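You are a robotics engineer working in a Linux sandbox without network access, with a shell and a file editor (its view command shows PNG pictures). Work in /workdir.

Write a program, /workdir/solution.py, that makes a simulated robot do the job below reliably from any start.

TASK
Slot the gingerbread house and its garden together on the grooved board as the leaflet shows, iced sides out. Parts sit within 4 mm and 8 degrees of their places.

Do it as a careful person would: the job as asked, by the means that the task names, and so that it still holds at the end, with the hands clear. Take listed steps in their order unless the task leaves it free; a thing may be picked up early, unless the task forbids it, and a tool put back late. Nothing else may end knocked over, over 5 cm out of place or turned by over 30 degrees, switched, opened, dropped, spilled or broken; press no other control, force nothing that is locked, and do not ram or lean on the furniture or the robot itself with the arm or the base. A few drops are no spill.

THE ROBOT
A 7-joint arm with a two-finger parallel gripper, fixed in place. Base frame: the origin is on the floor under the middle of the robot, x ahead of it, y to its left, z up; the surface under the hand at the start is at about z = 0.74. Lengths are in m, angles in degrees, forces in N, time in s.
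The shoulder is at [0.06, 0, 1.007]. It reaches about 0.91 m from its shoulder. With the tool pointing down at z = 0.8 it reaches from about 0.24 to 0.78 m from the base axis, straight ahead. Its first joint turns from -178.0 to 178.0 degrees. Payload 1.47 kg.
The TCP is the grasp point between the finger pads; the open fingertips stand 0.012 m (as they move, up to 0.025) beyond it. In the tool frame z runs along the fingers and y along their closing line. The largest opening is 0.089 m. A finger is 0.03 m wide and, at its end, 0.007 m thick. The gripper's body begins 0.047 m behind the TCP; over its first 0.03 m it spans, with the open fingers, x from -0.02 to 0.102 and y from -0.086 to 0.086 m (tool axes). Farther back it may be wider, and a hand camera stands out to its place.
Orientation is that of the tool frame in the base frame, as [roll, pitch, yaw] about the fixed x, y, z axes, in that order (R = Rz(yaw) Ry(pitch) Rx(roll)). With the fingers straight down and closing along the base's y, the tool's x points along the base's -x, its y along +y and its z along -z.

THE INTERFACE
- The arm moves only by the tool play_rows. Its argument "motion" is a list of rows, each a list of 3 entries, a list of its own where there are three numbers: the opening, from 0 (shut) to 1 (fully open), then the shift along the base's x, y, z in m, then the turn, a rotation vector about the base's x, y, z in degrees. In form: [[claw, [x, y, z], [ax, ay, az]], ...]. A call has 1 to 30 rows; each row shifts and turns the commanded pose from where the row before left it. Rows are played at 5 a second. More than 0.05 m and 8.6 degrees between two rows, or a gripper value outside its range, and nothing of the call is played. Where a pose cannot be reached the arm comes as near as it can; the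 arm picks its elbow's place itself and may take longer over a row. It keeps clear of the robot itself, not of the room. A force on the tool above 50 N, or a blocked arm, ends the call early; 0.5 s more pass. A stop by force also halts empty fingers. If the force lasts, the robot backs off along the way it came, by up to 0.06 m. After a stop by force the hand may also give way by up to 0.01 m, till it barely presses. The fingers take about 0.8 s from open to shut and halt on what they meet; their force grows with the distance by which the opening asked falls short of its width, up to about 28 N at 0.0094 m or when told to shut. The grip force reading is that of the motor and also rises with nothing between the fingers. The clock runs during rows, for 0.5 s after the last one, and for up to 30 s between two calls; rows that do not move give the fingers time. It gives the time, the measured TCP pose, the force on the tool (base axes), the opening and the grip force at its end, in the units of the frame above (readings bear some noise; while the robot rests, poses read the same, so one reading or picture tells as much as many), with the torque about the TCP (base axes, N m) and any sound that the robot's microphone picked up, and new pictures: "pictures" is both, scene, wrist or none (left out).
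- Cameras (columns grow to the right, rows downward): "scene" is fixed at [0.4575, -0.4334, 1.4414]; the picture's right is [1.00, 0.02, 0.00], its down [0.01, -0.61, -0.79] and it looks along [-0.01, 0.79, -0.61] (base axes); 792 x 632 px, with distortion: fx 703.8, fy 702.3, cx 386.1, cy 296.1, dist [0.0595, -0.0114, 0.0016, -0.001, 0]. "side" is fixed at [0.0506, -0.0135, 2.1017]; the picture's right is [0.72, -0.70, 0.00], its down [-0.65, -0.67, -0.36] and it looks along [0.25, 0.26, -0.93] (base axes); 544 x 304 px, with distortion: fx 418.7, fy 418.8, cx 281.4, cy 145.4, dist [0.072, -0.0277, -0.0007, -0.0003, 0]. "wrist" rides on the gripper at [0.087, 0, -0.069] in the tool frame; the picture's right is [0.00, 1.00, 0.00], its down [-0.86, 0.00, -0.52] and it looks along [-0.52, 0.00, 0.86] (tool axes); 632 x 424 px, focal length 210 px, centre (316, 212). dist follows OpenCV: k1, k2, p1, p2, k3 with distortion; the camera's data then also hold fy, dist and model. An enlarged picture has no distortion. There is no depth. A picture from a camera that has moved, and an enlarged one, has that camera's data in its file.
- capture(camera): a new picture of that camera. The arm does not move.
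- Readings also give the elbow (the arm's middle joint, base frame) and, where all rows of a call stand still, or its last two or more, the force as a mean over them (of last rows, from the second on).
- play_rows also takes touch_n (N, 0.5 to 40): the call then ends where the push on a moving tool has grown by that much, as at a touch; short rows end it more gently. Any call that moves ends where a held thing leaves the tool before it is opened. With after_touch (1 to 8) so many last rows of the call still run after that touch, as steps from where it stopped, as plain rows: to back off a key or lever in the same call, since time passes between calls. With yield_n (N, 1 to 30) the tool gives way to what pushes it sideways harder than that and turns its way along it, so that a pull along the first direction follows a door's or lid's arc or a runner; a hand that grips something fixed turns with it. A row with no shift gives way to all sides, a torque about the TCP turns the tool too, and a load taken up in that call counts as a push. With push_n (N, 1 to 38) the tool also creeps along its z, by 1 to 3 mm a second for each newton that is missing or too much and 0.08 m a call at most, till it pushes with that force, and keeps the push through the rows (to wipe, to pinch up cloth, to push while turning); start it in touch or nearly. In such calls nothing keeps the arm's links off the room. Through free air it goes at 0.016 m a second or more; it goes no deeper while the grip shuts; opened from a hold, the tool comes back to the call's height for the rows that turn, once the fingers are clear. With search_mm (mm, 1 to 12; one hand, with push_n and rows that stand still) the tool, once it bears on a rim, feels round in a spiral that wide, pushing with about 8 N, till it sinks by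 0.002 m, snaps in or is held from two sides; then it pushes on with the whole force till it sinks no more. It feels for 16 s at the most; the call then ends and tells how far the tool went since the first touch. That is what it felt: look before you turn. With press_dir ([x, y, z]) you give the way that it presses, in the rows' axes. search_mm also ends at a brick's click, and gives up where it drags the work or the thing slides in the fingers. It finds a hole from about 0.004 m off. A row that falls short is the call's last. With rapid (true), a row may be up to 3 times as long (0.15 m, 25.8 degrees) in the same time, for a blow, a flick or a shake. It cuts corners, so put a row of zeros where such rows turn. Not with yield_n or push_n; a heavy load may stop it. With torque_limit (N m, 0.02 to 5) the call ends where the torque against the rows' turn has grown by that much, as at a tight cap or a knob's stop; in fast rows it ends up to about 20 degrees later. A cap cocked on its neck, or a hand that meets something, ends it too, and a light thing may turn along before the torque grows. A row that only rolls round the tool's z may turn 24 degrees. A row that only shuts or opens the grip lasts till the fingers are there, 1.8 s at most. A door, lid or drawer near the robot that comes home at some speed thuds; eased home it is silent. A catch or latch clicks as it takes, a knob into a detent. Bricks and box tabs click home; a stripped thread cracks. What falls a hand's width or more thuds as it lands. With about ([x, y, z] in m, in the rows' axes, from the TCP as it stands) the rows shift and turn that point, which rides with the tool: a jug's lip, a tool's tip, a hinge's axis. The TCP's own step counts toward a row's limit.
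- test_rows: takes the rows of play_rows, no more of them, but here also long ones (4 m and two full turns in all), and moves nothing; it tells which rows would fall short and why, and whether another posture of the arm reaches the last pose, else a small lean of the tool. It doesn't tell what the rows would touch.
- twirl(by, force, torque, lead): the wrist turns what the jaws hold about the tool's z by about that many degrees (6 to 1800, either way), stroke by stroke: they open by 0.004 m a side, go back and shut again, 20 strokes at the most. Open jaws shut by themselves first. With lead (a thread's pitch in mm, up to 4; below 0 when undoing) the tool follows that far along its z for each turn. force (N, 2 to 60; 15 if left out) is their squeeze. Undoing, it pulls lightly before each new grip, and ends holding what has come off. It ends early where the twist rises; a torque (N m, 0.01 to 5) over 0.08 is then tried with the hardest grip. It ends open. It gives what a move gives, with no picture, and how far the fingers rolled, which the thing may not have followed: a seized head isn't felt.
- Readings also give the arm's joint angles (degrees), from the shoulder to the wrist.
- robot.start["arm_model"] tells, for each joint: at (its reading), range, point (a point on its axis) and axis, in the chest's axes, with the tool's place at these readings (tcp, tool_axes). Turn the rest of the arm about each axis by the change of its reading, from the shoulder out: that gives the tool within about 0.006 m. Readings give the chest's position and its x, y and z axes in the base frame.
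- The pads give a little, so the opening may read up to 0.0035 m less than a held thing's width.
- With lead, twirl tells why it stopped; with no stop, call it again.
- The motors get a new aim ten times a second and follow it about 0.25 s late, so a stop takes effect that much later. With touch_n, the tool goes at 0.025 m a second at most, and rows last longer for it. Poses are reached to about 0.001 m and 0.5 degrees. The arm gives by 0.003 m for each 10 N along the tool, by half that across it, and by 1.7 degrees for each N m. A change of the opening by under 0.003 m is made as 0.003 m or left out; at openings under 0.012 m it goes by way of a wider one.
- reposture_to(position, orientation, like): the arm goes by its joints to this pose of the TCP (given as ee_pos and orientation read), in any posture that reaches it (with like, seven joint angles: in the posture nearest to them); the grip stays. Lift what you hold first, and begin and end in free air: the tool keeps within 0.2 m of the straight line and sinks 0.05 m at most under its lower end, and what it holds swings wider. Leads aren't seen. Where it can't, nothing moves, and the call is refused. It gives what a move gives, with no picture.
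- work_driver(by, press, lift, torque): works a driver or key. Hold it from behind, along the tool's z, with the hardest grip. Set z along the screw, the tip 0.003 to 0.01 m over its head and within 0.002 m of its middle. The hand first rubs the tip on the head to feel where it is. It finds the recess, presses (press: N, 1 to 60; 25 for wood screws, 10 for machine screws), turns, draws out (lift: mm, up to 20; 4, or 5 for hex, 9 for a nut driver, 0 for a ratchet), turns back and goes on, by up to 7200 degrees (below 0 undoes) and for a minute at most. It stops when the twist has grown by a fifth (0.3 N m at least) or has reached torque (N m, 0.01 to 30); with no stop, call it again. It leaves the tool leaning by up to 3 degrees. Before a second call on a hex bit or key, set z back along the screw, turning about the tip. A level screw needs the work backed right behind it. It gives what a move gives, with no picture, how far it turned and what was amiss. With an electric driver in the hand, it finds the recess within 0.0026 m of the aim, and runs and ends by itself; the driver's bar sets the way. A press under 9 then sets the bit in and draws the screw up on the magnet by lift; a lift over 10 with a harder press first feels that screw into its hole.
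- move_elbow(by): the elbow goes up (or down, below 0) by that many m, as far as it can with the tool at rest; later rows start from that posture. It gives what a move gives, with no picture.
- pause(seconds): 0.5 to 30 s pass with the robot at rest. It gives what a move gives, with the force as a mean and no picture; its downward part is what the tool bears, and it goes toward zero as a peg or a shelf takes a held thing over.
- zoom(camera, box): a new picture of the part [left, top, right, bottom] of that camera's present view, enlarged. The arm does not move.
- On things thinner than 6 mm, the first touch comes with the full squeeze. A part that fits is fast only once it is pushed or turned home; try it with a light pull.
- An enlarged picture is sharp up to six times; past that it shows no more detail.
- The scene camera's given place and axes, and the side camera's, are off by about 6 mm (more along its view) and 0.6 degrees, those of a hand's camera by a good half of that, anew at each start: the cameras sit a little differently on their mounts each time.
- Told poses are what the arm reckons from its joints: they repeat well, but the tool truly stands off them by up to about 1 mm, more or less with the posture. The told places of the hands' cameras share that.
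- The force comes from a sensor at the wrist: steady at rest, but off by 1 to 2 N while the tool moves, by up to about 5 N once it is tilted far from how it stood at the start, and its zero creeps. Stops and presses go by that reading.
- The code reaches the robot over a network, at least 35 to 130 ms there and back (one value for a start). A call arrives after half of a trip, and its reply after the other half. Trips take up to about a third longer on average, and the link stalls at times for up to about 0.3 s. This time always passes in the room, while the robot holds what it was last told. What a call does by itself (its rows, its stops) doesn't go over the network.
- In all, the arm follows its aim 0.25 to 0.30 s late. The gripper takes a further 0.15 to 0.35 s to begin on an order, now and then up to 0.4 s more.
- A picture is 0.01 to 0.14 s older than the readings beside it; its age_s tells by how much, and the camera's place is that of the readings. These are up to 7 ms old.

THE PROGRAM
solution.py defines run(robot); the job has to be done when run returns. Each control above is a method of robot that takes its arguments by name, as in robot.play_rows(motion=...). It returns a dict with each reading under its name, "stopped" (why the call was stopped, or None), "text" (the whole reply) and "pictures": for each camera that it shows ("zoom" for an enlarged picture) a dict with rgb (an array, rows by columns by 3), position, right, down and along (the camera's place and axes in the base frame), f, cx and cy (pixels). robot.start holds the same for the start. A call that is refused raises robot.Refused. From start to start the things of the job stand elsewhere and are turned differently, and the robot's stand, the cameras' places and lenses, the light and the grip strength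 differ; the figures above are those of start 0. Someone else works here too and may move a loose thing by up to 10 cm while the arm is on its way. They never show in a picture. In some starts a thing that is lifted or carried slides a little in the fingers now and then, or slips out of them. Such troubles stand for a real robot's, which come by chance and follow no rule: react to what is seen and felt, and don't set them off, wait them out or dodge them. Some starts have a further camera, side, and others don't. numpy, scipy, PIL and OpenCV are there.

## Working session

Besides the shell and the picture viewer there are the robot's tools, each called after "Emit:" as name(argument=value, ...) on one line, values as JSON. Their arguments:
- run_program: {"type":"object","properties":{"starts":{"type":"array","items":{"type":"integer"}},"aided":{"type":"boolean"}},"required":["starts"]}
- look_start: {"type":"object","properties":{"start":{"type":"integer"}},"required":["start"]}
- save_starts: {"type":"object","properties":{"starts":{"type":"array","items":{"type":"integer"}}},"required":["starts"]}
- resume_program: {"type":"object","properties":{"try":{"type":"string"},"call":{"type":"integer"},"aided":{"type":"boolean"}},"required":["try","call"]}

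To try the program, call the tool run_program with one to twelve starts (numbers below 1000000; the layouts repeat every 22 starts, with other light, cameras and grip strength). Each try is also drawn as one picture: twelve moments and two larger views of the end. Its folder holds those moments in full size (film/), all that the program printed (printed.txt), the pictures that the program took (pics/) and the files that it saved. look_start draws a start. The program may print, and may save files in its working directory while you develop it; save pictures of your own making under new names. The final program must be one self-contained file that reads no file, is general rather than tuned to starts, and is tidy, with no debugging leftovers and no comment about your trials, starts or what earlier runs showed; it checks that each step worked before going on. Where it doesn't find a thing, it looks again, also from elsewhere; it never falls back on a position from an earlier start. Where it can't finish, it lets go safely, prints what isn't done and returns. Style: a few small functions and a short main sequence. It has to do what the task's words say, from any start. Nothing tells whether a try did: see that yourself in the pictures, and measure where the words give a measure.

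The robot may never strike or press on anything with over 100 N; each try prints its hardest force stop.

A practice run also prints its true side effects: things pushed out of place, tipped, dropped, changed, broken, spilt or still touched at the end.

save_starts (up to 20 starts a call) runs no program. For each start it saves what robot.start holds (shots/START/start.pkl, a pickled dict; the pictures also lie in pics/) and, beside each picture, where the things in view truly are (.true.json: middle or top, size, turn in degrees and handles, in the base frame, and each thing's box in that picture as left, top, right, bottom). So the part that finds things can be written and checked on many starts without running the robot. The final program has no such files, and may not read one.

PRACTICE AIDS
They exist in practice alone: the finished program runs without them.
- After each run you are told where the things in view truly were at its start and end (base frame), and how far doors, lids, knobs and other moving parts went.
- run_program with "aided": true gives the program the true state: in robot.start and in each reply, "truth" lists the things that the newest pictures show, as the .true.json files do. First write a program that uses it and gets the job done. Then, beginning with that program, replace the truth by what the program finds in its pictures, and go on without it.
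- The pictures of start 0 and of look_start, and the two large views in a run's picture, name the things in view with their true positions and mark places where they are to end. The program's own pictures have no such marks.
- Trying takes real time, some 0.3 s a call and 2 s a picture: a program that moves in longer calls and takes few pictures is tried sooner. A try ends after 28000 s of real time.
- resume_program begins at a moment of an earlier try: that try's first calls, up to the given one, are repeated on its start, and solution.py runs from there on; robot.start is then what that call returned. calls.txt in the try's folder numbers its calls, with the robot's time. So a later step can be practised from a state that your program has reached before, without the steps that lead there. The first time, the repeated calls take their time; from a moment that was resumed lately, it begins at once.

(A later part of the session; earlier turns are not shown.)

View /workdir/pics/v.png

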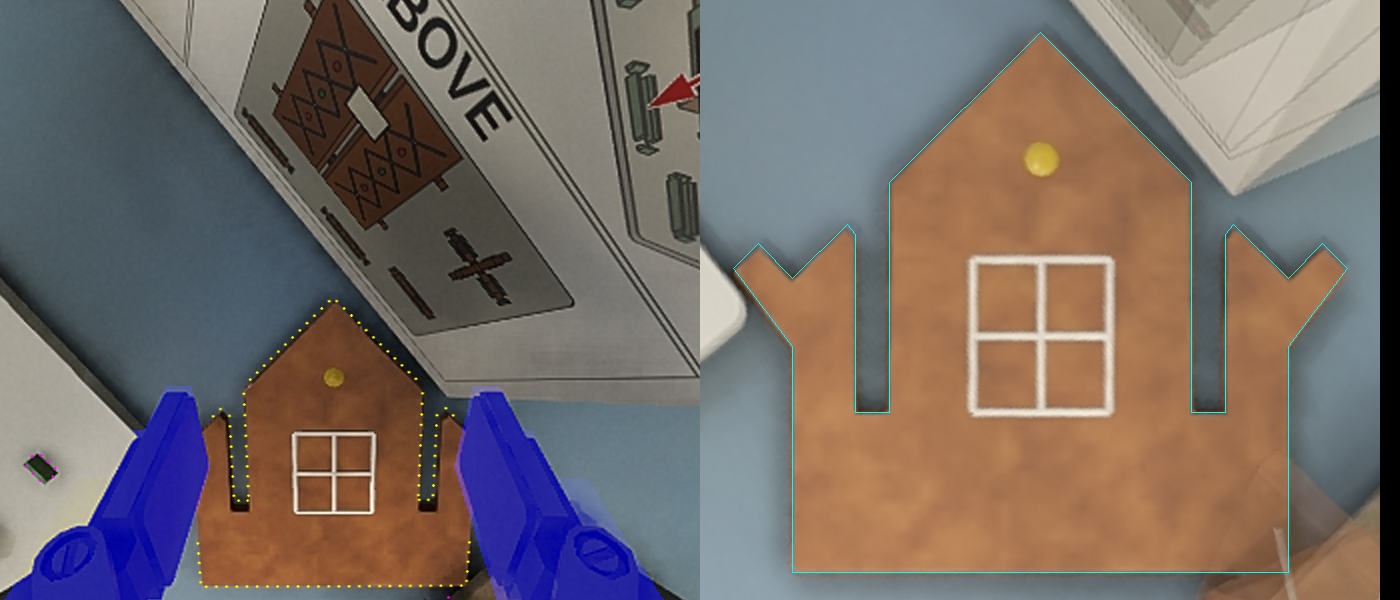

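```bash
cd /workdir && ls && wc -l src/*.py hook*.py dev.py && cat src/a_model.py
```

```text
arm0.py
cal3_told.pkl
cal3_tool.pkl
dev.py
exp.py
fit_board.py
fit_parts.py
fitdev.py
hook.py
hook_more.py
lib_dev.py
main.py
mk.sh
pics
rect_parts.py
runs
shots
solution.py
src
src_v1
start0
t_f.py
t_plan.py
t_search.py
t_survey.py
t_v.py
  183 src/a_model.py
  291 src/b_vision.py
  194 src/c_arm.py
  181 src/d_table.py
  206 src/e_plan.py
  164 src/f_job.py
   49 hook.py
   37 hook_more.py
   61 dev.py
 1366 total
"""Builds the gingerbread house and its garden on the grooved board, in the leaflet's order.

Lengths are in mm and angles in degrees; poses are 4 x 4 matrices. A part's frame has its origin
in the middle of its foot, x along it, z up and the iced side toward -y.
"""
import collections
import functools
import heapq
import itertools
import math

import cv2
import numpy as np
from numpy.linalg import inv, norm
from scipy.optimize import least_squares
from scipy.spatial import cKDTree
from scipy.spatial.transform import Rotation


# ---------------------------------------------------------------- geometry

def pose(x=0, y=0, z=0, rx=0, ry=0, rz=0):
    matrix = np.eye(4)
    matrix[:3, :3] = Rotation.from_euler('xyz', [rx, ry, rz], degrees=True).as_matrix()
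    matrix[:3, 3] = x, y, z
    return matrix


def moved(matrix, points):
    return np.asarray(points, float) @ matrix[:3, :3].T + matrix[:3, 3]


def shifted(matrix, shift):
    """The pose, or poses, shifted along the base's axes."""
    matrix = matrix.copy()
    matrix[..., :3, 3] += shift
    return matrix


def raised(matrix, height):
    return shifted(matrix, (0, 0, height))


def turn_between(a, b):
    return Rotation.from_matrix(b[:3, :3] @ a[:3, :3].T).as_rotvec(degrees=True)


def turned(matrix, turn, pivot):
    """The pose turned by a rotation vector about a point of the base frame."""
    spin = np.eye(4)
    spin[:3, :3] = Rotation.from_rotvec(turn, degrees=True).as_matrix()
    spin[:3, 3] = pivot - spin[:3, :3] @ pivot
    return spin @ matrix


def apart(a, b):
    return norm(b[:3, 3] - a[:3, 3]), norm(turn_between(a, b))


def line(a, b, step):
    """Poses from a (left out) to b, at most step mm and 8 degrees apart."""
    shift, turn = b[:3, 3] - a[:3, 3], turn_between(a, b)
    count = max(1, math.ceil(max(norm(shift) / step, norm(turn) / min(8, step))))
    return [shifted(turned(a, turn * t, a[:3, 3]), shift * t) for t in np.arange(1, count + 1) / count]


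def prism(outline, low, high, axis=1):
    outline = np.array(outline, float)
    return np.stack([np.insert(outline, axis, low, 1), np.insert(outline, axis, high, 1)])


def box(x0, x1, y0, y1, z0, z1):
    return prism([(x0, y0), (x1, y0), (x1, y1), (x0, y1)], z0, z1, axis=2)


def mirrored(half):
    return half + [(-x, z) for x, z in half[::-1] if x]


def oblong(x, y):
    return [(-x, y), (-x, -y), (x, -y), (x, y), (-x, y)]


def skin(solid, spacing, rim=True):
    """Points spread over a prism: along its rims and over its two faces."""
    axis = np.argmax(np.abs(solid[1, 0] - solid[0, 0]))
    flat = np.delete(solid[0], axis, 1)
    rim = [np.linspace(a, b, int(norm(b - a) // spacing) + 1, endpoint=False)
           for a, b in zip(flat, np.roll(flat, -1, 0)) if rim]
    grid = itertools.product(*(np.arange(a + spacing / 2, b, spacing) for a, b in zip(flat.min(0), flat.max(0))))
    inner = [p for p in grid if cv2.pointPolygonTest(flat.astype(np.float32), p, False) > 0]
    return prism(np.vstack(rim + inner), solid[0, 0, axis], solid[1, 0, axis], axis).reshape(-1, 3)


# ---------------------------------------------------------------- the kit

THICK = 7
OUTLINES = {
    'gable': mirrored([(62, 0), (62, 56.5), (76.7, 76), (70.6, 82.2), (62, 73.5), (48.3, 87), (46.2, 84.5),
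                       (46.2, 40), (37.8, 40), (37.8, 97.4), (0, 135)]),
    'wall': mirrored([(37.8, 0), (37.8, 41), (46.2, 41), (46.2, 0), (65, 0), (65, 78)]),
    'roof': mirrored([(70, 0), (70, 85)]),
    'short tree': mirrored([(33, 0), (33, 10), (22, 34), (26, 34), (15, 66), (6.2, 66), (4.2, 63), (4.2, 33)]),
    'tall tree': mirrored([(0, 34), (4.2, 34), (4.2, 0), (33, 0), (33, 10), (22, 34), (26, 34), (15, 66), (18, 66),
                           (0, 98)]),
    'fence': mirrored([(32, 0), (32, 30), (24, 38), (16, 30), (8, 38), (0, 30)]),
    'dog': [(-28, 0), (28, 0), (28, 10), (16, 10), (16, 36), (31, 39), (32, 49), (23, 50), (19, 60), (13, 51), (7, 37),
            (-15, 35), (-22, 49), (-28, 46), (-23, 28), (-27, 10)],
    'chimney': mirrored([(0, 14), (14, 0), (18, 0), (18, 42)]),
}
RACKS = ((315, 53.0, ('fence', 'short tree', 'tall tree', 'wall', 'roof', 'window gable')),    # length, pitch, contents
         (275, 56.25, ('fence', 'dog', 'wall', 'roof', 'door gable')))
GROOVES = ((-45, 67, 63, [(-27, 27)]), (-45, -17, 63, [(-27, 27)]),             # x, y, end stops, rails
           (98, 45, 34, [(-30, -9), (9, 30)]), (100, -50, 29, [(-27, 27)]),
           (-105, -80, 33, [(-27, 27)]), (15, -80, 33, [(-27, 27)]))
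HOUSE = pose(-45, 25)
HOOK = (62, 73.5)                       # the notch of a gable in which a roof's lower edge rests
TABLE_Z = 740
FLAT = (3, 3, 0, 0, 0, 2)               # likely errors (x, y, z, rx, ry, rz) of a thing that stands on the table,
RACKED = (0.5, 0.5, 0, 2, 0, 0.5)       # of a part as it came in its rack,
LOOSE = (2, 1.5, 1.5, 2, 1.5, 1.5)      # and of a part that has been handled


class Thing:
    """Prisms by colour, at a pose that rides with a parent; surround is a line on the bare table round it."""

    def __init__(self, name, solids, local, parent=None, surround=(), spacing=6):
        self.name, self.solids, self.local, self.parent, self.surround = name, solids, local, parent, surround
        self.points = {colour: np.vstack([skin(s, spacing) for s in group]) for colour, group in solids.items()}
        self.cloud = np.vstack([np.zeros((0, 3)), *self.points.values()])
        self.slack, self.grooves = FLAT, []

    @property
    def pose(self):
        return self.local if self.parent is None else self.parent.pose @ self.local

    def hand_over(self, parent, at):
        self.parent, self.local = parent, at if parent is None else inv(parent.pose) @ at


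def make_part(name, local, parent=None):
    kind = 'gable' if 'gable' in name else name
    half = 12 if kind == 'chimney' else THICK / 2
    solids = {'brown': [prism(OUTLINES[kind], -half, half)]}
    if kind == 'chimney':
        solids['icing'] = [box(-17, 17, -11, 11, 42, 43.5)]
    part = Thing(name, solids, local, parent, oblong(30, 24))
    part.kind, part.slack = kind, RACKED if parent else FLAT
    part.middle = np.array([0, 0, np.max(OUTLINES[kind], 0)[1] / 2])
    return part


def rail(side, gap, width, height):
    return np.array([(gap, 0), (gap + width, 0), (gap + width, height), (gap + 2, height), (gap, height - 2.6)]) * (side, 1)


def make_board():
    rails = []
    for (x, y, stop, spans), side in itertools.product(GROOVES, (1, -1)):
        rails += [prism(rail(side, 4, 4, 8.8) + (y, 0), x + a, x + b, axis=0) for a, b in spans]
        rails.append(prism(rail(side, stop, 4, 7) + (x, 0), y - 6, y + 6))
    plate = mirrored([(145, -100), (150, -95), (150, 95), (145, 100)])
    solids = {'green': rails, 'white': [prism(plate, -8, 0, axis=2)]}
    board = Thing('board', solids, pose(z=TABLE_Z + 10), surround=oblong(162, 112), spacing=10)
    board.grooves = [(pose(x, y), stop) for x, y, stop, _ in GROOVES]
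    return board


def make_rack(length, pitch, names):
    places = pitch * (np.arange(len(names)) - (len(names) - 1) / 2)
    rails = [prism(rail(side, 4.5, 5, 12) + (y, 0), -50, 50, axis=0) for y in places for side in (1, -1)]
    solids = {'wood': [box(-55, 55, -length / 2, length / 2, -7, 0), *rails]}
    rack = Thing('rack', solids, pose(z=TABLE_Z + 8), surround=oblong(80, length / 2 + 12), spacing=10)
    rack.grooves = [(pose(y=y), 100) for y in places]
    return [rack] + [make_part(name, pose(y=y), rack) for y, name in zip(places, names)]


def make_leaflet():
    sheet = prism([(0, 0), (2, 0), (143, 265), (141, 265)], -210, 210, axis=0)
    surround = [(-230, 30), (-230, -15), (0, -15), (230, -15), (230, 30)]
    return Thing('leaflet', {'white': [sheet]}, pose(z=TABLE_Z), surround=surround, spacing=15)
```

```bash
cd /workdir && cat src/b_vision.py src/c_arm.py
```

```text
# ---------------------------------------------------------------- vision

LAYERS = ('icing', 'brown', 'green', 'wood', 'white')       # each is taken to hide those after it


def ramp(value, low, high):
    return np.clip((value - low) / (high - low), 0, 1)


def colour_maps(rgb):
    """How well each pixel fits each material, from 0 to 1."""
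    smooth = cv2.GaussianBlur(rgb, (0, 0), 0.8) + 4
    red, blue = np.log(smooth[..., 0] / smooth[..., 1]), np.log(smooth[..., 2] / smooth[..., 1])
    brown = ramp(red + 0.6 * blue, 0.02, 0.14) * ramp(red, 0.2, 0.35)
    table = ramp(blue - red, 0.04, 0.2) * ramp(blue, -0.12, -0.02)
    white = (1 - table) * ramp(np.hypot(red, blue), 0.34, 0.2) * ramp(smooth[..., 1], 55, 95)
    return {'brown': brown, 'table': table, 'white': white, 'icing': white,
            'green': ramp(-red - blue, 0.2, 0.55) * ramp(-red, 0.05, 0.2),
            'wood': (1 - brown) * ramp(-blue, 0.12, 0.28) * ramp(red, 0, 0.1)}


def told_pose(picture):
    matrix = np.eye(4)
    matrix[:3] = np.stack([picture[key] for key in ('right', 'down', 'along', 'position')], 1) * (1, 1, 1, 1000)
    return matrix


class View:
    """A picture by a camera that rides on a carrier; blockers are convex solids that hide things from it."""

    def __init__(self, picture, camera, carrier, blockers):
        self.rgb = picture['rgb'].astype(np.float32)
        self.maps = colour_maps(self.rgb)
        self.focal = np.array([picture['f'], picture.get('fy', picture['f'])])
        self.centre = np.array([picture['cx'], picture['cy']]) - 0.5
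        self.radial = picture.get('dist', (0, 0))[:2]
        self.size = np.array(self.rgb.shape[1::-1])
        self.camera, self.carrier, self.blockers = camera, carrier, blockers

    @property
    def pose(self):
        return self.carrier @ self.camera.local

    def project(self, frame, points):
        """Pixels of points given in a frame; what lies behind the camera falls far outside."""
        seen = moved(inv(self.pose) @ frame, points)
        flat = seen[..., :2] / np.maximum(seen[..., 2:], 1)
        square = np.minimum((flat ** 2).sum(-1, keepdims=True), 1.5)
        return flat * (1 + self.radial[0] * square + self.radial[1] * square ** 2) * self.focal + self.centre

    def facing(self, thing):
        """The direction from a thing to the camera, in the thing's axes."""
        toward = moved(inv(thing.pose), self.pose[:3, 3])
        return toward / norm(toward)

    def covered(self, things=()):
        """Mask of what the hand and these things hide."""
        mask = np.zeros(self.size[::-1], np.uint8)
        solids = [moved(thing.pose, solid) for thing in things for group in thing.solids.values() for solid in group]
        for solid in self.blockers + solids:
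            pixels = self.project(np.eye(4), solid.reshape(-1, 3)).clip(-9e4, 9e4)
            cv2.fillConvexPoly(mask, cv2.convexHull(pixels.astype(np.int32)), 1)
        return mask


def sample(image, pixels, border=cv2.BORDER_REPLICATE):
    pixels = pixels.astype(np.float32)
    return cv2.remap(image, pixels[..., 0], pixels[..., 1], cv2.INTER_LINEAR, borderMode=border)


def contour(view, frame, solid, mask):
    """Paints a prism into the mask. Returns points on its contour and the contour's normals in the picture."""
    corners = view.project(frame, solid)
    if np.abs(corners).max() > 9e3:
        return np.zeros((0, 3)), np.zeros((0, 2))
    count = solid.shape[1]
    i = np.arange(count)
    j = (i + 1) % count
    faces = [corners[0], corners[1, ::-1], *np.stack([corners[0, j], corners[0, i], corners[1, i], corners[1, j]], 1)]
    for face in faces:
        cv2.fillPoly(mask, [np.round(face * 16).astype(np.int32)], 1, shift=4)
    facing = np.array([cv2.contourArea(face.astype(np.float32), True) > 0 for face in faces])
    sides = facing[2:]
    a, b = np.vstack([np.c_[i, j][sides != facing[0]], np.c_[i, j][sides != facing[1]] + count,
                      np.c_[j, j + count][sides != sides[j]]]).T
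    corners, solid = corners.reshape(-1, 2), solid.reshape(-1, 3)
    along = corners[b] - corners[a]
    counts = np.minimum((norm(along, axis=1) + 1) // 5, 200).astype(int)
    edge = np.repeat(np.arange(len(a)), counts)
    t = ((np.arange(len(edge)) - np.repeat(np.cumsum(counts) - counts, counts) + 0.5) / counts[edge])[:, None]
    normals = along[edge, ::-1] * (1, -1) / norm(along[edge], axis=1, keepdims=True)
    return solid[a[edge]] * (1 - t) + solid[b[edge]] * t, normals


def outlines(view, things):
    """Yields (thing, colour, points, pixels, outward normals) where a thing should border on another colour."""
    hidden = view.covered()
    for colour in LAYERS:
        mask = np.zeros_like(hidden)
        found = [(thing, [contour(view, thing.pose, solid, mask) for solid in thing.solids[colour]])
                 for thing in things if colour in thing.solids and (colour != 'icing' or view.facing(thing)[2] > 0.2)]
        blocked = cv2.dilate(hidden, np.ones((7, 7), np.uint8))
        for thing, pieces in found:
            points, normals = (np.vstack(column) for column in zip(*pieces))
            pixels = view.project(thing.pose, points)
            keep = ((pixels > 6) & (pixels < view.size - 7)).all(1)
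            if colour == 'brown' and thing.parent is not None and thing.parent.grooves:
                keep &= moved(thing.local, points)[:, 2] > 12                    # a foot is behind rails
            if colour == 'white':
                keep &= points[:, 2] > -1                                        # the board's side may lie in shade
            points, pixels, normals = points[keep], pixels[keep], normals[keep]
            at = lambda image, shift: image[tuple(np.round(pixels + shift * normals).astype(int).T[::-1])].astype(int)
            outward = (at(mask, -2) - at(mask, 2)) * (1 - at(blocked, 0))
            keep = outward != 0
            if keep.any():
                yield thing, colour, points[keep], pixels[keep], (normals * outward[:, None])[keep]
        hidden |= mask


def find_edges(view, colour, pixels, normals, reach):
    """How far along each normal the colour truly ends, and whether it was seen to."""
    steps = np.arange(-reach - 5, reach + 5.1, 0.5)
    probes = pixels[:, None] + steps[:, None] * normals[:, None]
    fall = cv2.filter2D(sample(view.maps[colour], probes), -1, np.sign(np.arange(6., -7, -1))[None] / 6)
    best = 10 + np.argmax((fall * (1 - 0.3 * (steps / reach) ** 2))[:, 10:-10], 1)
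    rows = np.arange(len(pixels))
    window = sample(view.rgb, probes)[rows[:, None], best[:, None] + np.arange(-6, 7)]
    contrast = window[:, :2].mean(1) - window[:, -2:].mean(1)
    slope = np.einsum('nkc,nc->nk', -np.diff(window, axis=1), contrast).clip(0) ** 2
    return steps[best] + slope @ np.arange(-2.75, 3, 0.5) / (slope.sum(1) + 1e-9), fall[rows, best] > 0.35


def fit(views, things, freedom, reaches=(12, 6, 3)):
    """Moves the things in freedom ({thing: likely x, y, z, rx, ry, rz}) till the outlines meet the pictures.

    Returns for each thing the share of its outline that was met; of a hidden thing, 0.4."""
    first = {thing: thing.local for thing in freedom}
    scale = np.concatenate([np.array(likely, float) for likely in freedom.values()])
    free = scale > 0
    watched = [thing for thing in things if thing in freedom or thing.parent in freedom]

    def errors(guess, matches):
        steps = np.zeros(len(scale))
        steps[free] = guess * scale[free]
        for thing, step in zip(freedom, steps.reshape(-1, 6)):
            thing.local = first[thing] @ pose(*step)
        return [((view.project(thing.pose, points) - goals) * normals).sum(1)
                for view, thing, points, goals, normals in matches]

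    def costs(guess, matches, softness):
        miss = np.concatenate(errors(guess, matches) + [np.zeros(0)]) / softness
        return np.r_[np.sign(miss) * np.sqrt(np.log1p(miss ** 2)), guess * 1.5]

    guess = np.zeros(free.sum())
    for reach in reaches:
        matches, expected, met = [], dict.fromkeys(things, 0), dict.fromkeys(things, 0)
        for view in views:
            for thing, colour, points, pixels, normals in outlines(view, things):
                if thing in watched:
                    shift, seen = find_edges(view, colour, pixels, normals, reach)
                    goals = pixels + shift[:, None] * normals
                    matches.append((view, thing, points[seen], goals[seen], normals[seen]))
                    expected[thing] += len(points)
        guess = least_squares(costs, guess, args=(matches, max(0.7, reach / 5)), max_nfev=10).x
        for match, miss in zip(matches, errors(guess, matches)):
            met[match[1]] += (np.abs(miss) < 1.5).sum()
    return {thing: (met[thing] + 4) / (expected[thing] + 10) for thing in watched}


def clues(family):
    """Flat layers (colour, height, points) of a thing and its riders, and of the bare table round it."""
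    root = family[0]
    layers = {}
    for thing in family:
        for colour, points in thing.points.items():
            points = moved(inv(root.pose) @ thing.pose, points)
            points = points[(points[:, 2] < 140) & ((points[:, 2] > 0) | (colour != 'brown'))]
            band = np.ceil(points[:, 2] / 20)
            for level in np.unique(band):
                layers.setdefault((colour, level), []).append(points[band == level])
    found = [(colour, root.pose[2, 3] + np.vstack(group)[:, 2].mean(), np.vstack(group)[:, :2])
             for (colour, _), group in layers.items()]
    ring = np.vstack([np.linspace(a, b, 15) for a, b in zip(root.surround, root.surround[1:])])
    return found + [('table', TABLE_Z, ring)]


def level_grid(centre, radius, cell):
    span = np.arange(-radius, radius, cell)
    return np.concatenate(np.meshgrid(centre[0] + span, centre[1] + span, [0]), axis=2)


def survey_map(views, images, weights, grid, height):
    """The weighted mean, over the views, of what their images show at a level grid."""
    pixels = [view.project(pose(z=height), grid) for view in views]
    total = sum(sample(i * w, p, cv2.BORDER_CONSTANT) for i, w, p in zip(images, weights, pixels))
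    return total / (0.3 + sum(sample(w, p, cv2.BORDER_CONSTANT) for w, p in zip(weights, pixels)))


def search(family, views, centre, radius, cell, known):
    """Tries every place and heading on the table round centre, passing over what is known. Gives the best pose."""
    layers = clues(family)
    half = int(max(norm(points, axis=1).max() for _, _, points in layers) / cell) + 2
    grid = level_grid(centre, radius + half * cell, cell)
    clear = [1 - view.covered(known).astype(np.float32) for view in views]
    evidence = [survey_map(views, [view.maps[colour] for view in views], clear, grid, z) for colour, z, _ in layers]
    best = (0, family[0].pose)
    for heading in range(0, 360, 5):
        scores = {}
        for (colour, _, points), layer in zip(layers, evidence):
            kernel = np.zeros((2 * half + 1, 2 * half + 1), np.float32)
            cells = np.round(points @ pose(rz=heading)[:2, :2].T / cell).astype(int) + half
            np.add.at(kernel, tuple(cells.T[::-1]), 1 / len(points))
            scores.setdefault(colour, []).append(cv2.filter2D(layer, -1, kernel, borderType=cv2.BORDER_CONSTANT))
        total = np.prod([np.mean(group, 0) + 0.3 * (colour == 'green') for colour, group in scores.items()], 0)
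        total *= norm(grid[..., :2] - centre[:2], axis=2) < radius
        at = np.unravel_index(total.argmax(), total.shape)
        if total[at] > best[0]:
            best = (total[at], pose(*grid[at][:2], family[0].pose[2, 3], rz=heading))
    return best[1]


def stray(view, known):
    """A map of gingerbread that nothing known explains: 1 there, -1 elsewhere, 0 where the view is blocked."""
    return (2 * view.maps['brown'] - 1) * (1 - cv2.dilate(view.covered(known), np.ones((5, 5), np.uint8)))


def sightings(views, known, centre, top):
    """Places over the table's top (an outline) where the views agree on stray gingerbread, the largest first."""
    grid = level_grid(centre, 600, 6)
    maps = [stray(view, known) for view in views]
    heights = TABLE_Z + np.arange(6, 180, 12)
    votes = np.array([sum(sample(image, view.project(pose(z=z), grid), cv2.BORDER_CONSTANT)
                          for view, image in zip(views, maps)) - (z - TABLE_Z) / 400 for z in heights])
    inside = cv2.fillConvexPoly(np.zeros(grid.shape[:2]), ((top - grid[0, 0, :2]) / 6).astype(np.int32), 1)
    score = cv2.GaussianBlur((votes.max(0) - 1.2).clip(0) * inside, (0, 0), 3)
    while score.max() > 0.04:
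        at = np.unravel_index(score.argmax(), score.shape)
        yield grid[at] + (0, 0, heights[votes[:, at[0], at[1]].argmax()])
        score *= norm(grid - grid[at], axis=2) > 100


def tumble(part, views, known, centre):
    """Tries a part every way round near centre, and improves the poses that cover most stray gingerbread."""
    random = np.random.default_rng(0)
    solid = part.solids['brown'][0]
    face = skin(solid, 2, rim=False)
    points = (face[random.choice(len(face), 150)] - part.middle) * np.insert(np.ones((150, 2)), 1, random.random(150), 1)
    area, side = 2 * len(face), np.ptp(solid[..., 1]) * math.sqrt(2 * len(face))
    maps = [stray(view, known) for view in views]

    def judge(turns, places):
        spread = points @ turns.transpose(0, 2, 1)
        places[:, 2] = np.maximum(places[:, 2], TABLE_Z + 1 - spread[..., 2].min(1))
        scores = 0
        for view, image in zip(views, maps):
            rays = places - view.pose[:3, 3]
            square = np.abs((rays * turns[..., 1]).sum(1)) / norm(rays, axis=1)
            seen = sample(image, view.project(np.eye(4), spread + places[:, None]), cv2.BORDER_CONSTANT)
            scores += seen.mean(1) * (area * square + side * np.sqrt(1 - square ** 2)) / (rays ** 2).sum(1)
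        return scores

    angles = random.uniform(-180, 180, (3000, 3))
    angles[:2000, 1] = random.choice((-90, 0, 90, 180), 2000)
    angles[:2000, 0] = random.choice((-90, 0, 90, 180), 2000)
    turns = Rotation.from_euler('yxz', angles, degrees=True).as_matrix()
    places = centre + random.normal(size=(3000, 3)) * (15, 15, 30)
    scores = judge(turns, places)
    for size in np.geomspace(14, 1.5, 7):
        for _ in range(6 + int(40 / size)):
            steps = random.normal(size=(len(scores), 6)) * size * random.random((len(scores), 1))
            new = Rotation.from_rotvec(steps[:, 3:], degrees=True).as_matrix() @ turns, places + steps[:, :3]
            new_scores = judge(*new)
            better = new_scores > scores
            turns[better], places[better], scores[better] = new[0][better], new[1][better], new_scores[better]
        best = np.argsort(-scores)[:int(0.5 * len(scores))]
        turns, places, scores = turns[best], places[best], scores[best]
    return [np.vstack([np.c_[turn, place - turn @ part.middle], (0, 0, 0, 1)]) for turn, place in zip(turns, places)]


def shows_icing(part, views, known):
    """Whether the middle of the face that the views see best bears icing, and whether that is the -y face."""
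    middle = np.concatenate(np.meshgrid(np.arange(-30, 30, 0.5), [0], np.arange(22, 60, 0.5)), axis=0).transpose(1, 2, 0)
    plain, seen = 0, 0
    side = np.sign(max((view.facing(part)[1] for view in views), key=abs))
    for view in views:
        image = sample(stray(view, known), view.project(part.pose, middle + (0, side * THICK / 2, 0)))
        weight = max(0, side * view.facing(part)[1]) ** 2
        plain, seen = plain + weight * (image > 0).sum(), seen + weight * (image != 0).sum()
    return plain < 0.975 * seen, side < 0


# ---------------------------------------------------------------- the arm

SHOULDER = np.array([60, 0, 1007])
STRETCH = 632                           # the most that is asked of the arm, from shoulder to wrist
OPEN, TIP = 89, 22.5                    # the jaws' largest opening; shut fingertips beyond the TCP
DOWN = pose(rx=180)


class Trouble(Exception):
    """The job cannot go on."""


class Mishap(Exception):
    """A move went wrong, and may be tried again."""


def tip_at(opening):
    return TIP - 10.5 * (opening / OPEN) ** 2


def hand_boxes(opening):
    """The hand as boxes (x0, x1, y0, y1, z0, z1) in the tool frame; the last two are its camera."""
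    half, tip, link = opening / 2, tip_at(opening), 55 + 0.35 * opening
    finger = [(-16, 16, half, half + 7, tip - 40, tip), (-8, 8, half + 7, half + 14, -14, tip - 8.5),
              (-14, 14, half, half + 17, -47, -14)]
    return np.array(finger + [(x0, x1, -y1, -y0, z0, z1) for x0, x1, y0, y1, z0, z1 in finger] + [
        (-7, 7, -link, link, -65, -38), (-27, 27, -53, 53, -70, -48), (-38, 38, -53, 53, -150, -70),
        (-58, -35, -20, 20, -120, -82), (-45, 45, -45, 45, -300, -150),
        (37, 90, -7, 7, -135, -90), (76, 110, -13, 13, -100, -66)])


def posture(tools):
    """How far the arm is stretched, and how far its last joint is rolled, at these poses."""
    x, y, z = np.einsum('...i,...ij->j...', tools[..., :3, 3] - 247 * tools[..., :3, 2] - SHOULDER, tools[..., :3, :3])
    return np.hypot(z, np.hypot(x, y) - 76), np.degrees(np.arctan2(y, x))


def clearance(tool, opening, cloud):
    """The gap, up to 30, between the hand or the wrist joint and the nearest of the points, or the table."""
    boxes = hand_boxes(opening)
    points = moved(inv(tool), cloud)
    near = points[(np.abs(points - (25, 0, -140)) < (115, 116, 195)).all(1), None]
    gaps = norm(np.maximum(boxes[:, ::2] - near, near - boxes[:, 1::2]).clip(0), axis=2)
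    lowest = np.minimum(boxes[:, ::2] * tool[2, :3], boxes[:, 1::2] * tool[2, :3]).sum(1).min() + tool[2, 3]
    roll = math.radians(posture(tool)[1])
    wrist = moved(tool, (-76 * math.cos(roll), -76 * math.sin(roll), -247))
    return min(gaps.min(initial=30), lowest - TABLE_Z, norm(cloud - wrist, axis=1).min(initial=wrist[2] - TABLE_Z) - 58)


def within_reach(tool, pivot):
    """The pose, leant toward the robot about a point of the tool frame as far as the reach needs."""
    pivot = moved(tool, pivot)
    axis = np.cross(pivot - SHOULDER, (0, 0, 1))
    for _ in range(120):
        if posture(tool)[0] <= STRETCH:
            break
        tool = turned(tool, 0.5 * axis / norm(axis), pivot)
    return tool


def to_polar(tool):
    """Bearing, radius and height of a pose, with its roll and its two leans as seen from the first joint."""
    x, y, z = tool[:3, 3] - SHOULDER * (1, 1, 0)
    bearing = math.degrees(math.atan2(y, x))
    axes = (pose(rz=-bearing) @ tool @ DOWN)[:3, :3]
    return np.array([bearing, math.hypot(x, y), z, *Rotation.from_matrix(axes).as_euler('zyx', degrees=True)])


def from_polar(bearing, radius, z, roll=0, lean_in=0, lean_aside=0):
    return (pose(*SHOULDER[:2], rz=bearing) @ pose(radius, 0, z, rx=lean_aside) @ pose(ry=lean_in) @ pose(rz=roll)
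            @ DOWN)


def crossing(start, end, height, pivot):
    """A straight way from above one pose to above another, on which the hand never rolls past its stop."""
    a, b = to_polar(start), to_polar(end)
    count = math.ceil(max(norm((end - start)[:2, 3]) / 30, *np.abs(b - a)[3:] / (7, 5, 5), 1))
    poses = []
    for t in np.linspace(0, 1, count + 1):
        bearing, radius = to_polar(shifted(start, (end - start)[:3, 3] * t))[:2]
        radius = max(radius, min(a[1], b[1], 450))
        poses.append(within_reach(from_polar(bearing, radius, height, *(a + (b - a) * t)[3:]), pivot))
    return poses


def rows_through(start, poses, opening):
    """The rows of a motion through the poses, rounded as the robot takes them, and the poses that they lead to."""
    rows, aims = [], [start]
    for goal in poses:
        shift, turn = (goal - aims[-1])[:3, 3].round(1), turn_between(aims[-1], goal).round(1)
        rows.append([round(opening / OPEN, 2), (shift / 1000).tolist(), turn.tolist()])
        aims.append(shifted(turned(aims[-1], turn, aims[-1][:3, 3]), shift))
    return rows, aims


class Arm:
    """Moves the hand, keeps track of the pose it was last told to take, and takes the pictures."""

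    def __init__(self, robot):
        self.robot, self.opening = robot, 30
        self.load = None                # the width of what is held
        self.hand = Thing('hand', {}, np.eye(4))
        self.take(robot.start)
        self.aim = self.hand.pose
        pictures = robot.start['pictures']
        self.cameras = {'wrist': Thing('camera', {}, inv(self.aim) @ told_pose(pictures['wrist'])),
                        'scene': Thing('camera', {}, told_pose(pictures['scene']))}

    def take(self, reading):
        self.hand.local = pose(*np.multiply(reading['ee_pos'], 1000), *reading['orientation'])
        self.width, self.joints = reading['width'] * 1000, reading['joint angles']

    def follow(self, poses, settle=2, **options):
        """Goes through the poses. Returns False if something stopped the hand on the way."""
        poses = list(poses)
        poses += [poses[-1] if poses else self.aim] * settle
        for first in range(0, len(poses), 30):
            rows, aims = rows_through(self.aim, poses[first:first + 30], self.opening)
            reading = self.robot.play_rows(motion=rows, **options)
            self.take(reading)
            self.aim, stopped = aims[-1], reading['stopped'] or ''
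            if 'line' in stopped:
                passed = [p for a, b in zip(aims, aims[1:]) for p in line(a, b, 0.25)]
                self.aim = min(passed, key=lambda p: sum(apart(p, self.hand.pose)))
            elif stopped:
                self.aim = self.hand.pose
            if self.load and ('left the tool' in stopped or self.width < self.load - 3):
                self.load = None
                raise Mishap('it slipped out of the fingers')
            if stopped:
                return False
        return True

    def move(self, goal, step=10, **options):
        return self.follow(line(self.aim, goal, step), **options)

    def set_jaws(self, opening):
        self.opening = min(opening, OPEN)
        if not self.follow([], settle=3):
            self.follow([], settle=3)

    def glide(self, goal, pivot=(0, 0, TIP), step=10, **options):
        """A straight move, leaning where the reach needs it."""
        return self.through([within_reach(stop, pivot) for stop in line(self.aim, goal, step)], **options)

    def through(self, stops, **options):
        return self.follow([p for a, b in zip([self.aim] + stops, stops) for p in line(a, b, 45)], **options)

    def route(self, start, goal, height, pivot=(0, 0, TIP)):
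        """Up to the height, across, and down to the goal."""
        height = max(height, start[2, 3], goal[2, 3])
        up, down = ([within_reach(stop, pivot) for stop in line(end, raised(end, height - end[2, 3]), 30)]
                    for end in (start, goal))
        return up + crossing(start, goal, height, pivot)[1:-1] + down[::-1] + [within_reach(goal, pivot)]

    def travel(self, goal, height, pivot=(0, 0, TIP)):
        if not self.through(self.route(self.aim, goal, height, pivot)):
            raise Mishap('the hand was stopped on its way')
        self.aim = shifted(self.aim, (self.hand.pose - self.aim)[:3, 3] / 4)      # keeps the reckoning from drifting

    def can_go(self, first, second):
        """Whether the arm can get to one pose and from there to another."""
        stops = [self.route(a, b, max(a[2, 3], b[2, 3]) + 60) for a, b in ((self.aim, first), (first, second))]
        poses = [way[int(i)] for way in stops for i in np.linspace(0, len(way) - 1, 15)]
        return 'would fall short' not in self.robot.test_rows(motion=rows_through(self.aim, poses, self.opening)[0])

    def untwist(self):
        """Brings the arm back to its usual posture, should a tilted move have flipped the wrist."""
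        if abs(self.joints[4]) > 80 or self.joints[5] < -20:
            bearing, _, _, roll = to_polar(self.aim)[:4]
            angles = Rotation.from_matrix(self.aim[:3, :3]).as_euler('xyz', degrees=True)
            self.take(self.robot.reposture_to(position=(self.aim[:3, 3] / 1000).tolist(), orientation=angles.tolist(),
                                              like=[bearing, 0, 0, 110, 0, 50, -roll]))
            self.aim = self.hand.pose

    def view(self, camera, picture):
        blockers = [moved(self.hand.pose, box(*limits)) for limits in hand_boxes(self.width)]
        if camera == 'wrist':
            return View(picture, self.cameras[camera], self.hand.pose, blockers[:-2])
        return View(picture, self.cameras[camera], np.eye(4), blockers)

    def look(self, camera='wrist'):
        return self.view(camera, self.robot.capture(camera=camera)['pictures'][camera])

    def look_closely(self, camera, point, span):
        """An enlarged picture that shows span mm round the point, as far as the camera's view goes."""
        whole = self.view(camera, self.robot.start['pictures'][camera])
        middle = whole.project(np.eye(4), point)
        size = whole.size * np.clip(span * whole.focal[1] / norm(point - whole.pose[:3, 3]) / whole.size[1], 1 / 6, 0.9)
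        corner = np.clip(middle - size / 2, 0, whole.size - size)
        limits = [int(value) for value in (*corner, *(corner + size))]
        return self.view(camera, self.robot.zoom(camera=camera, box=limits)['pictures']['zoom'])
```

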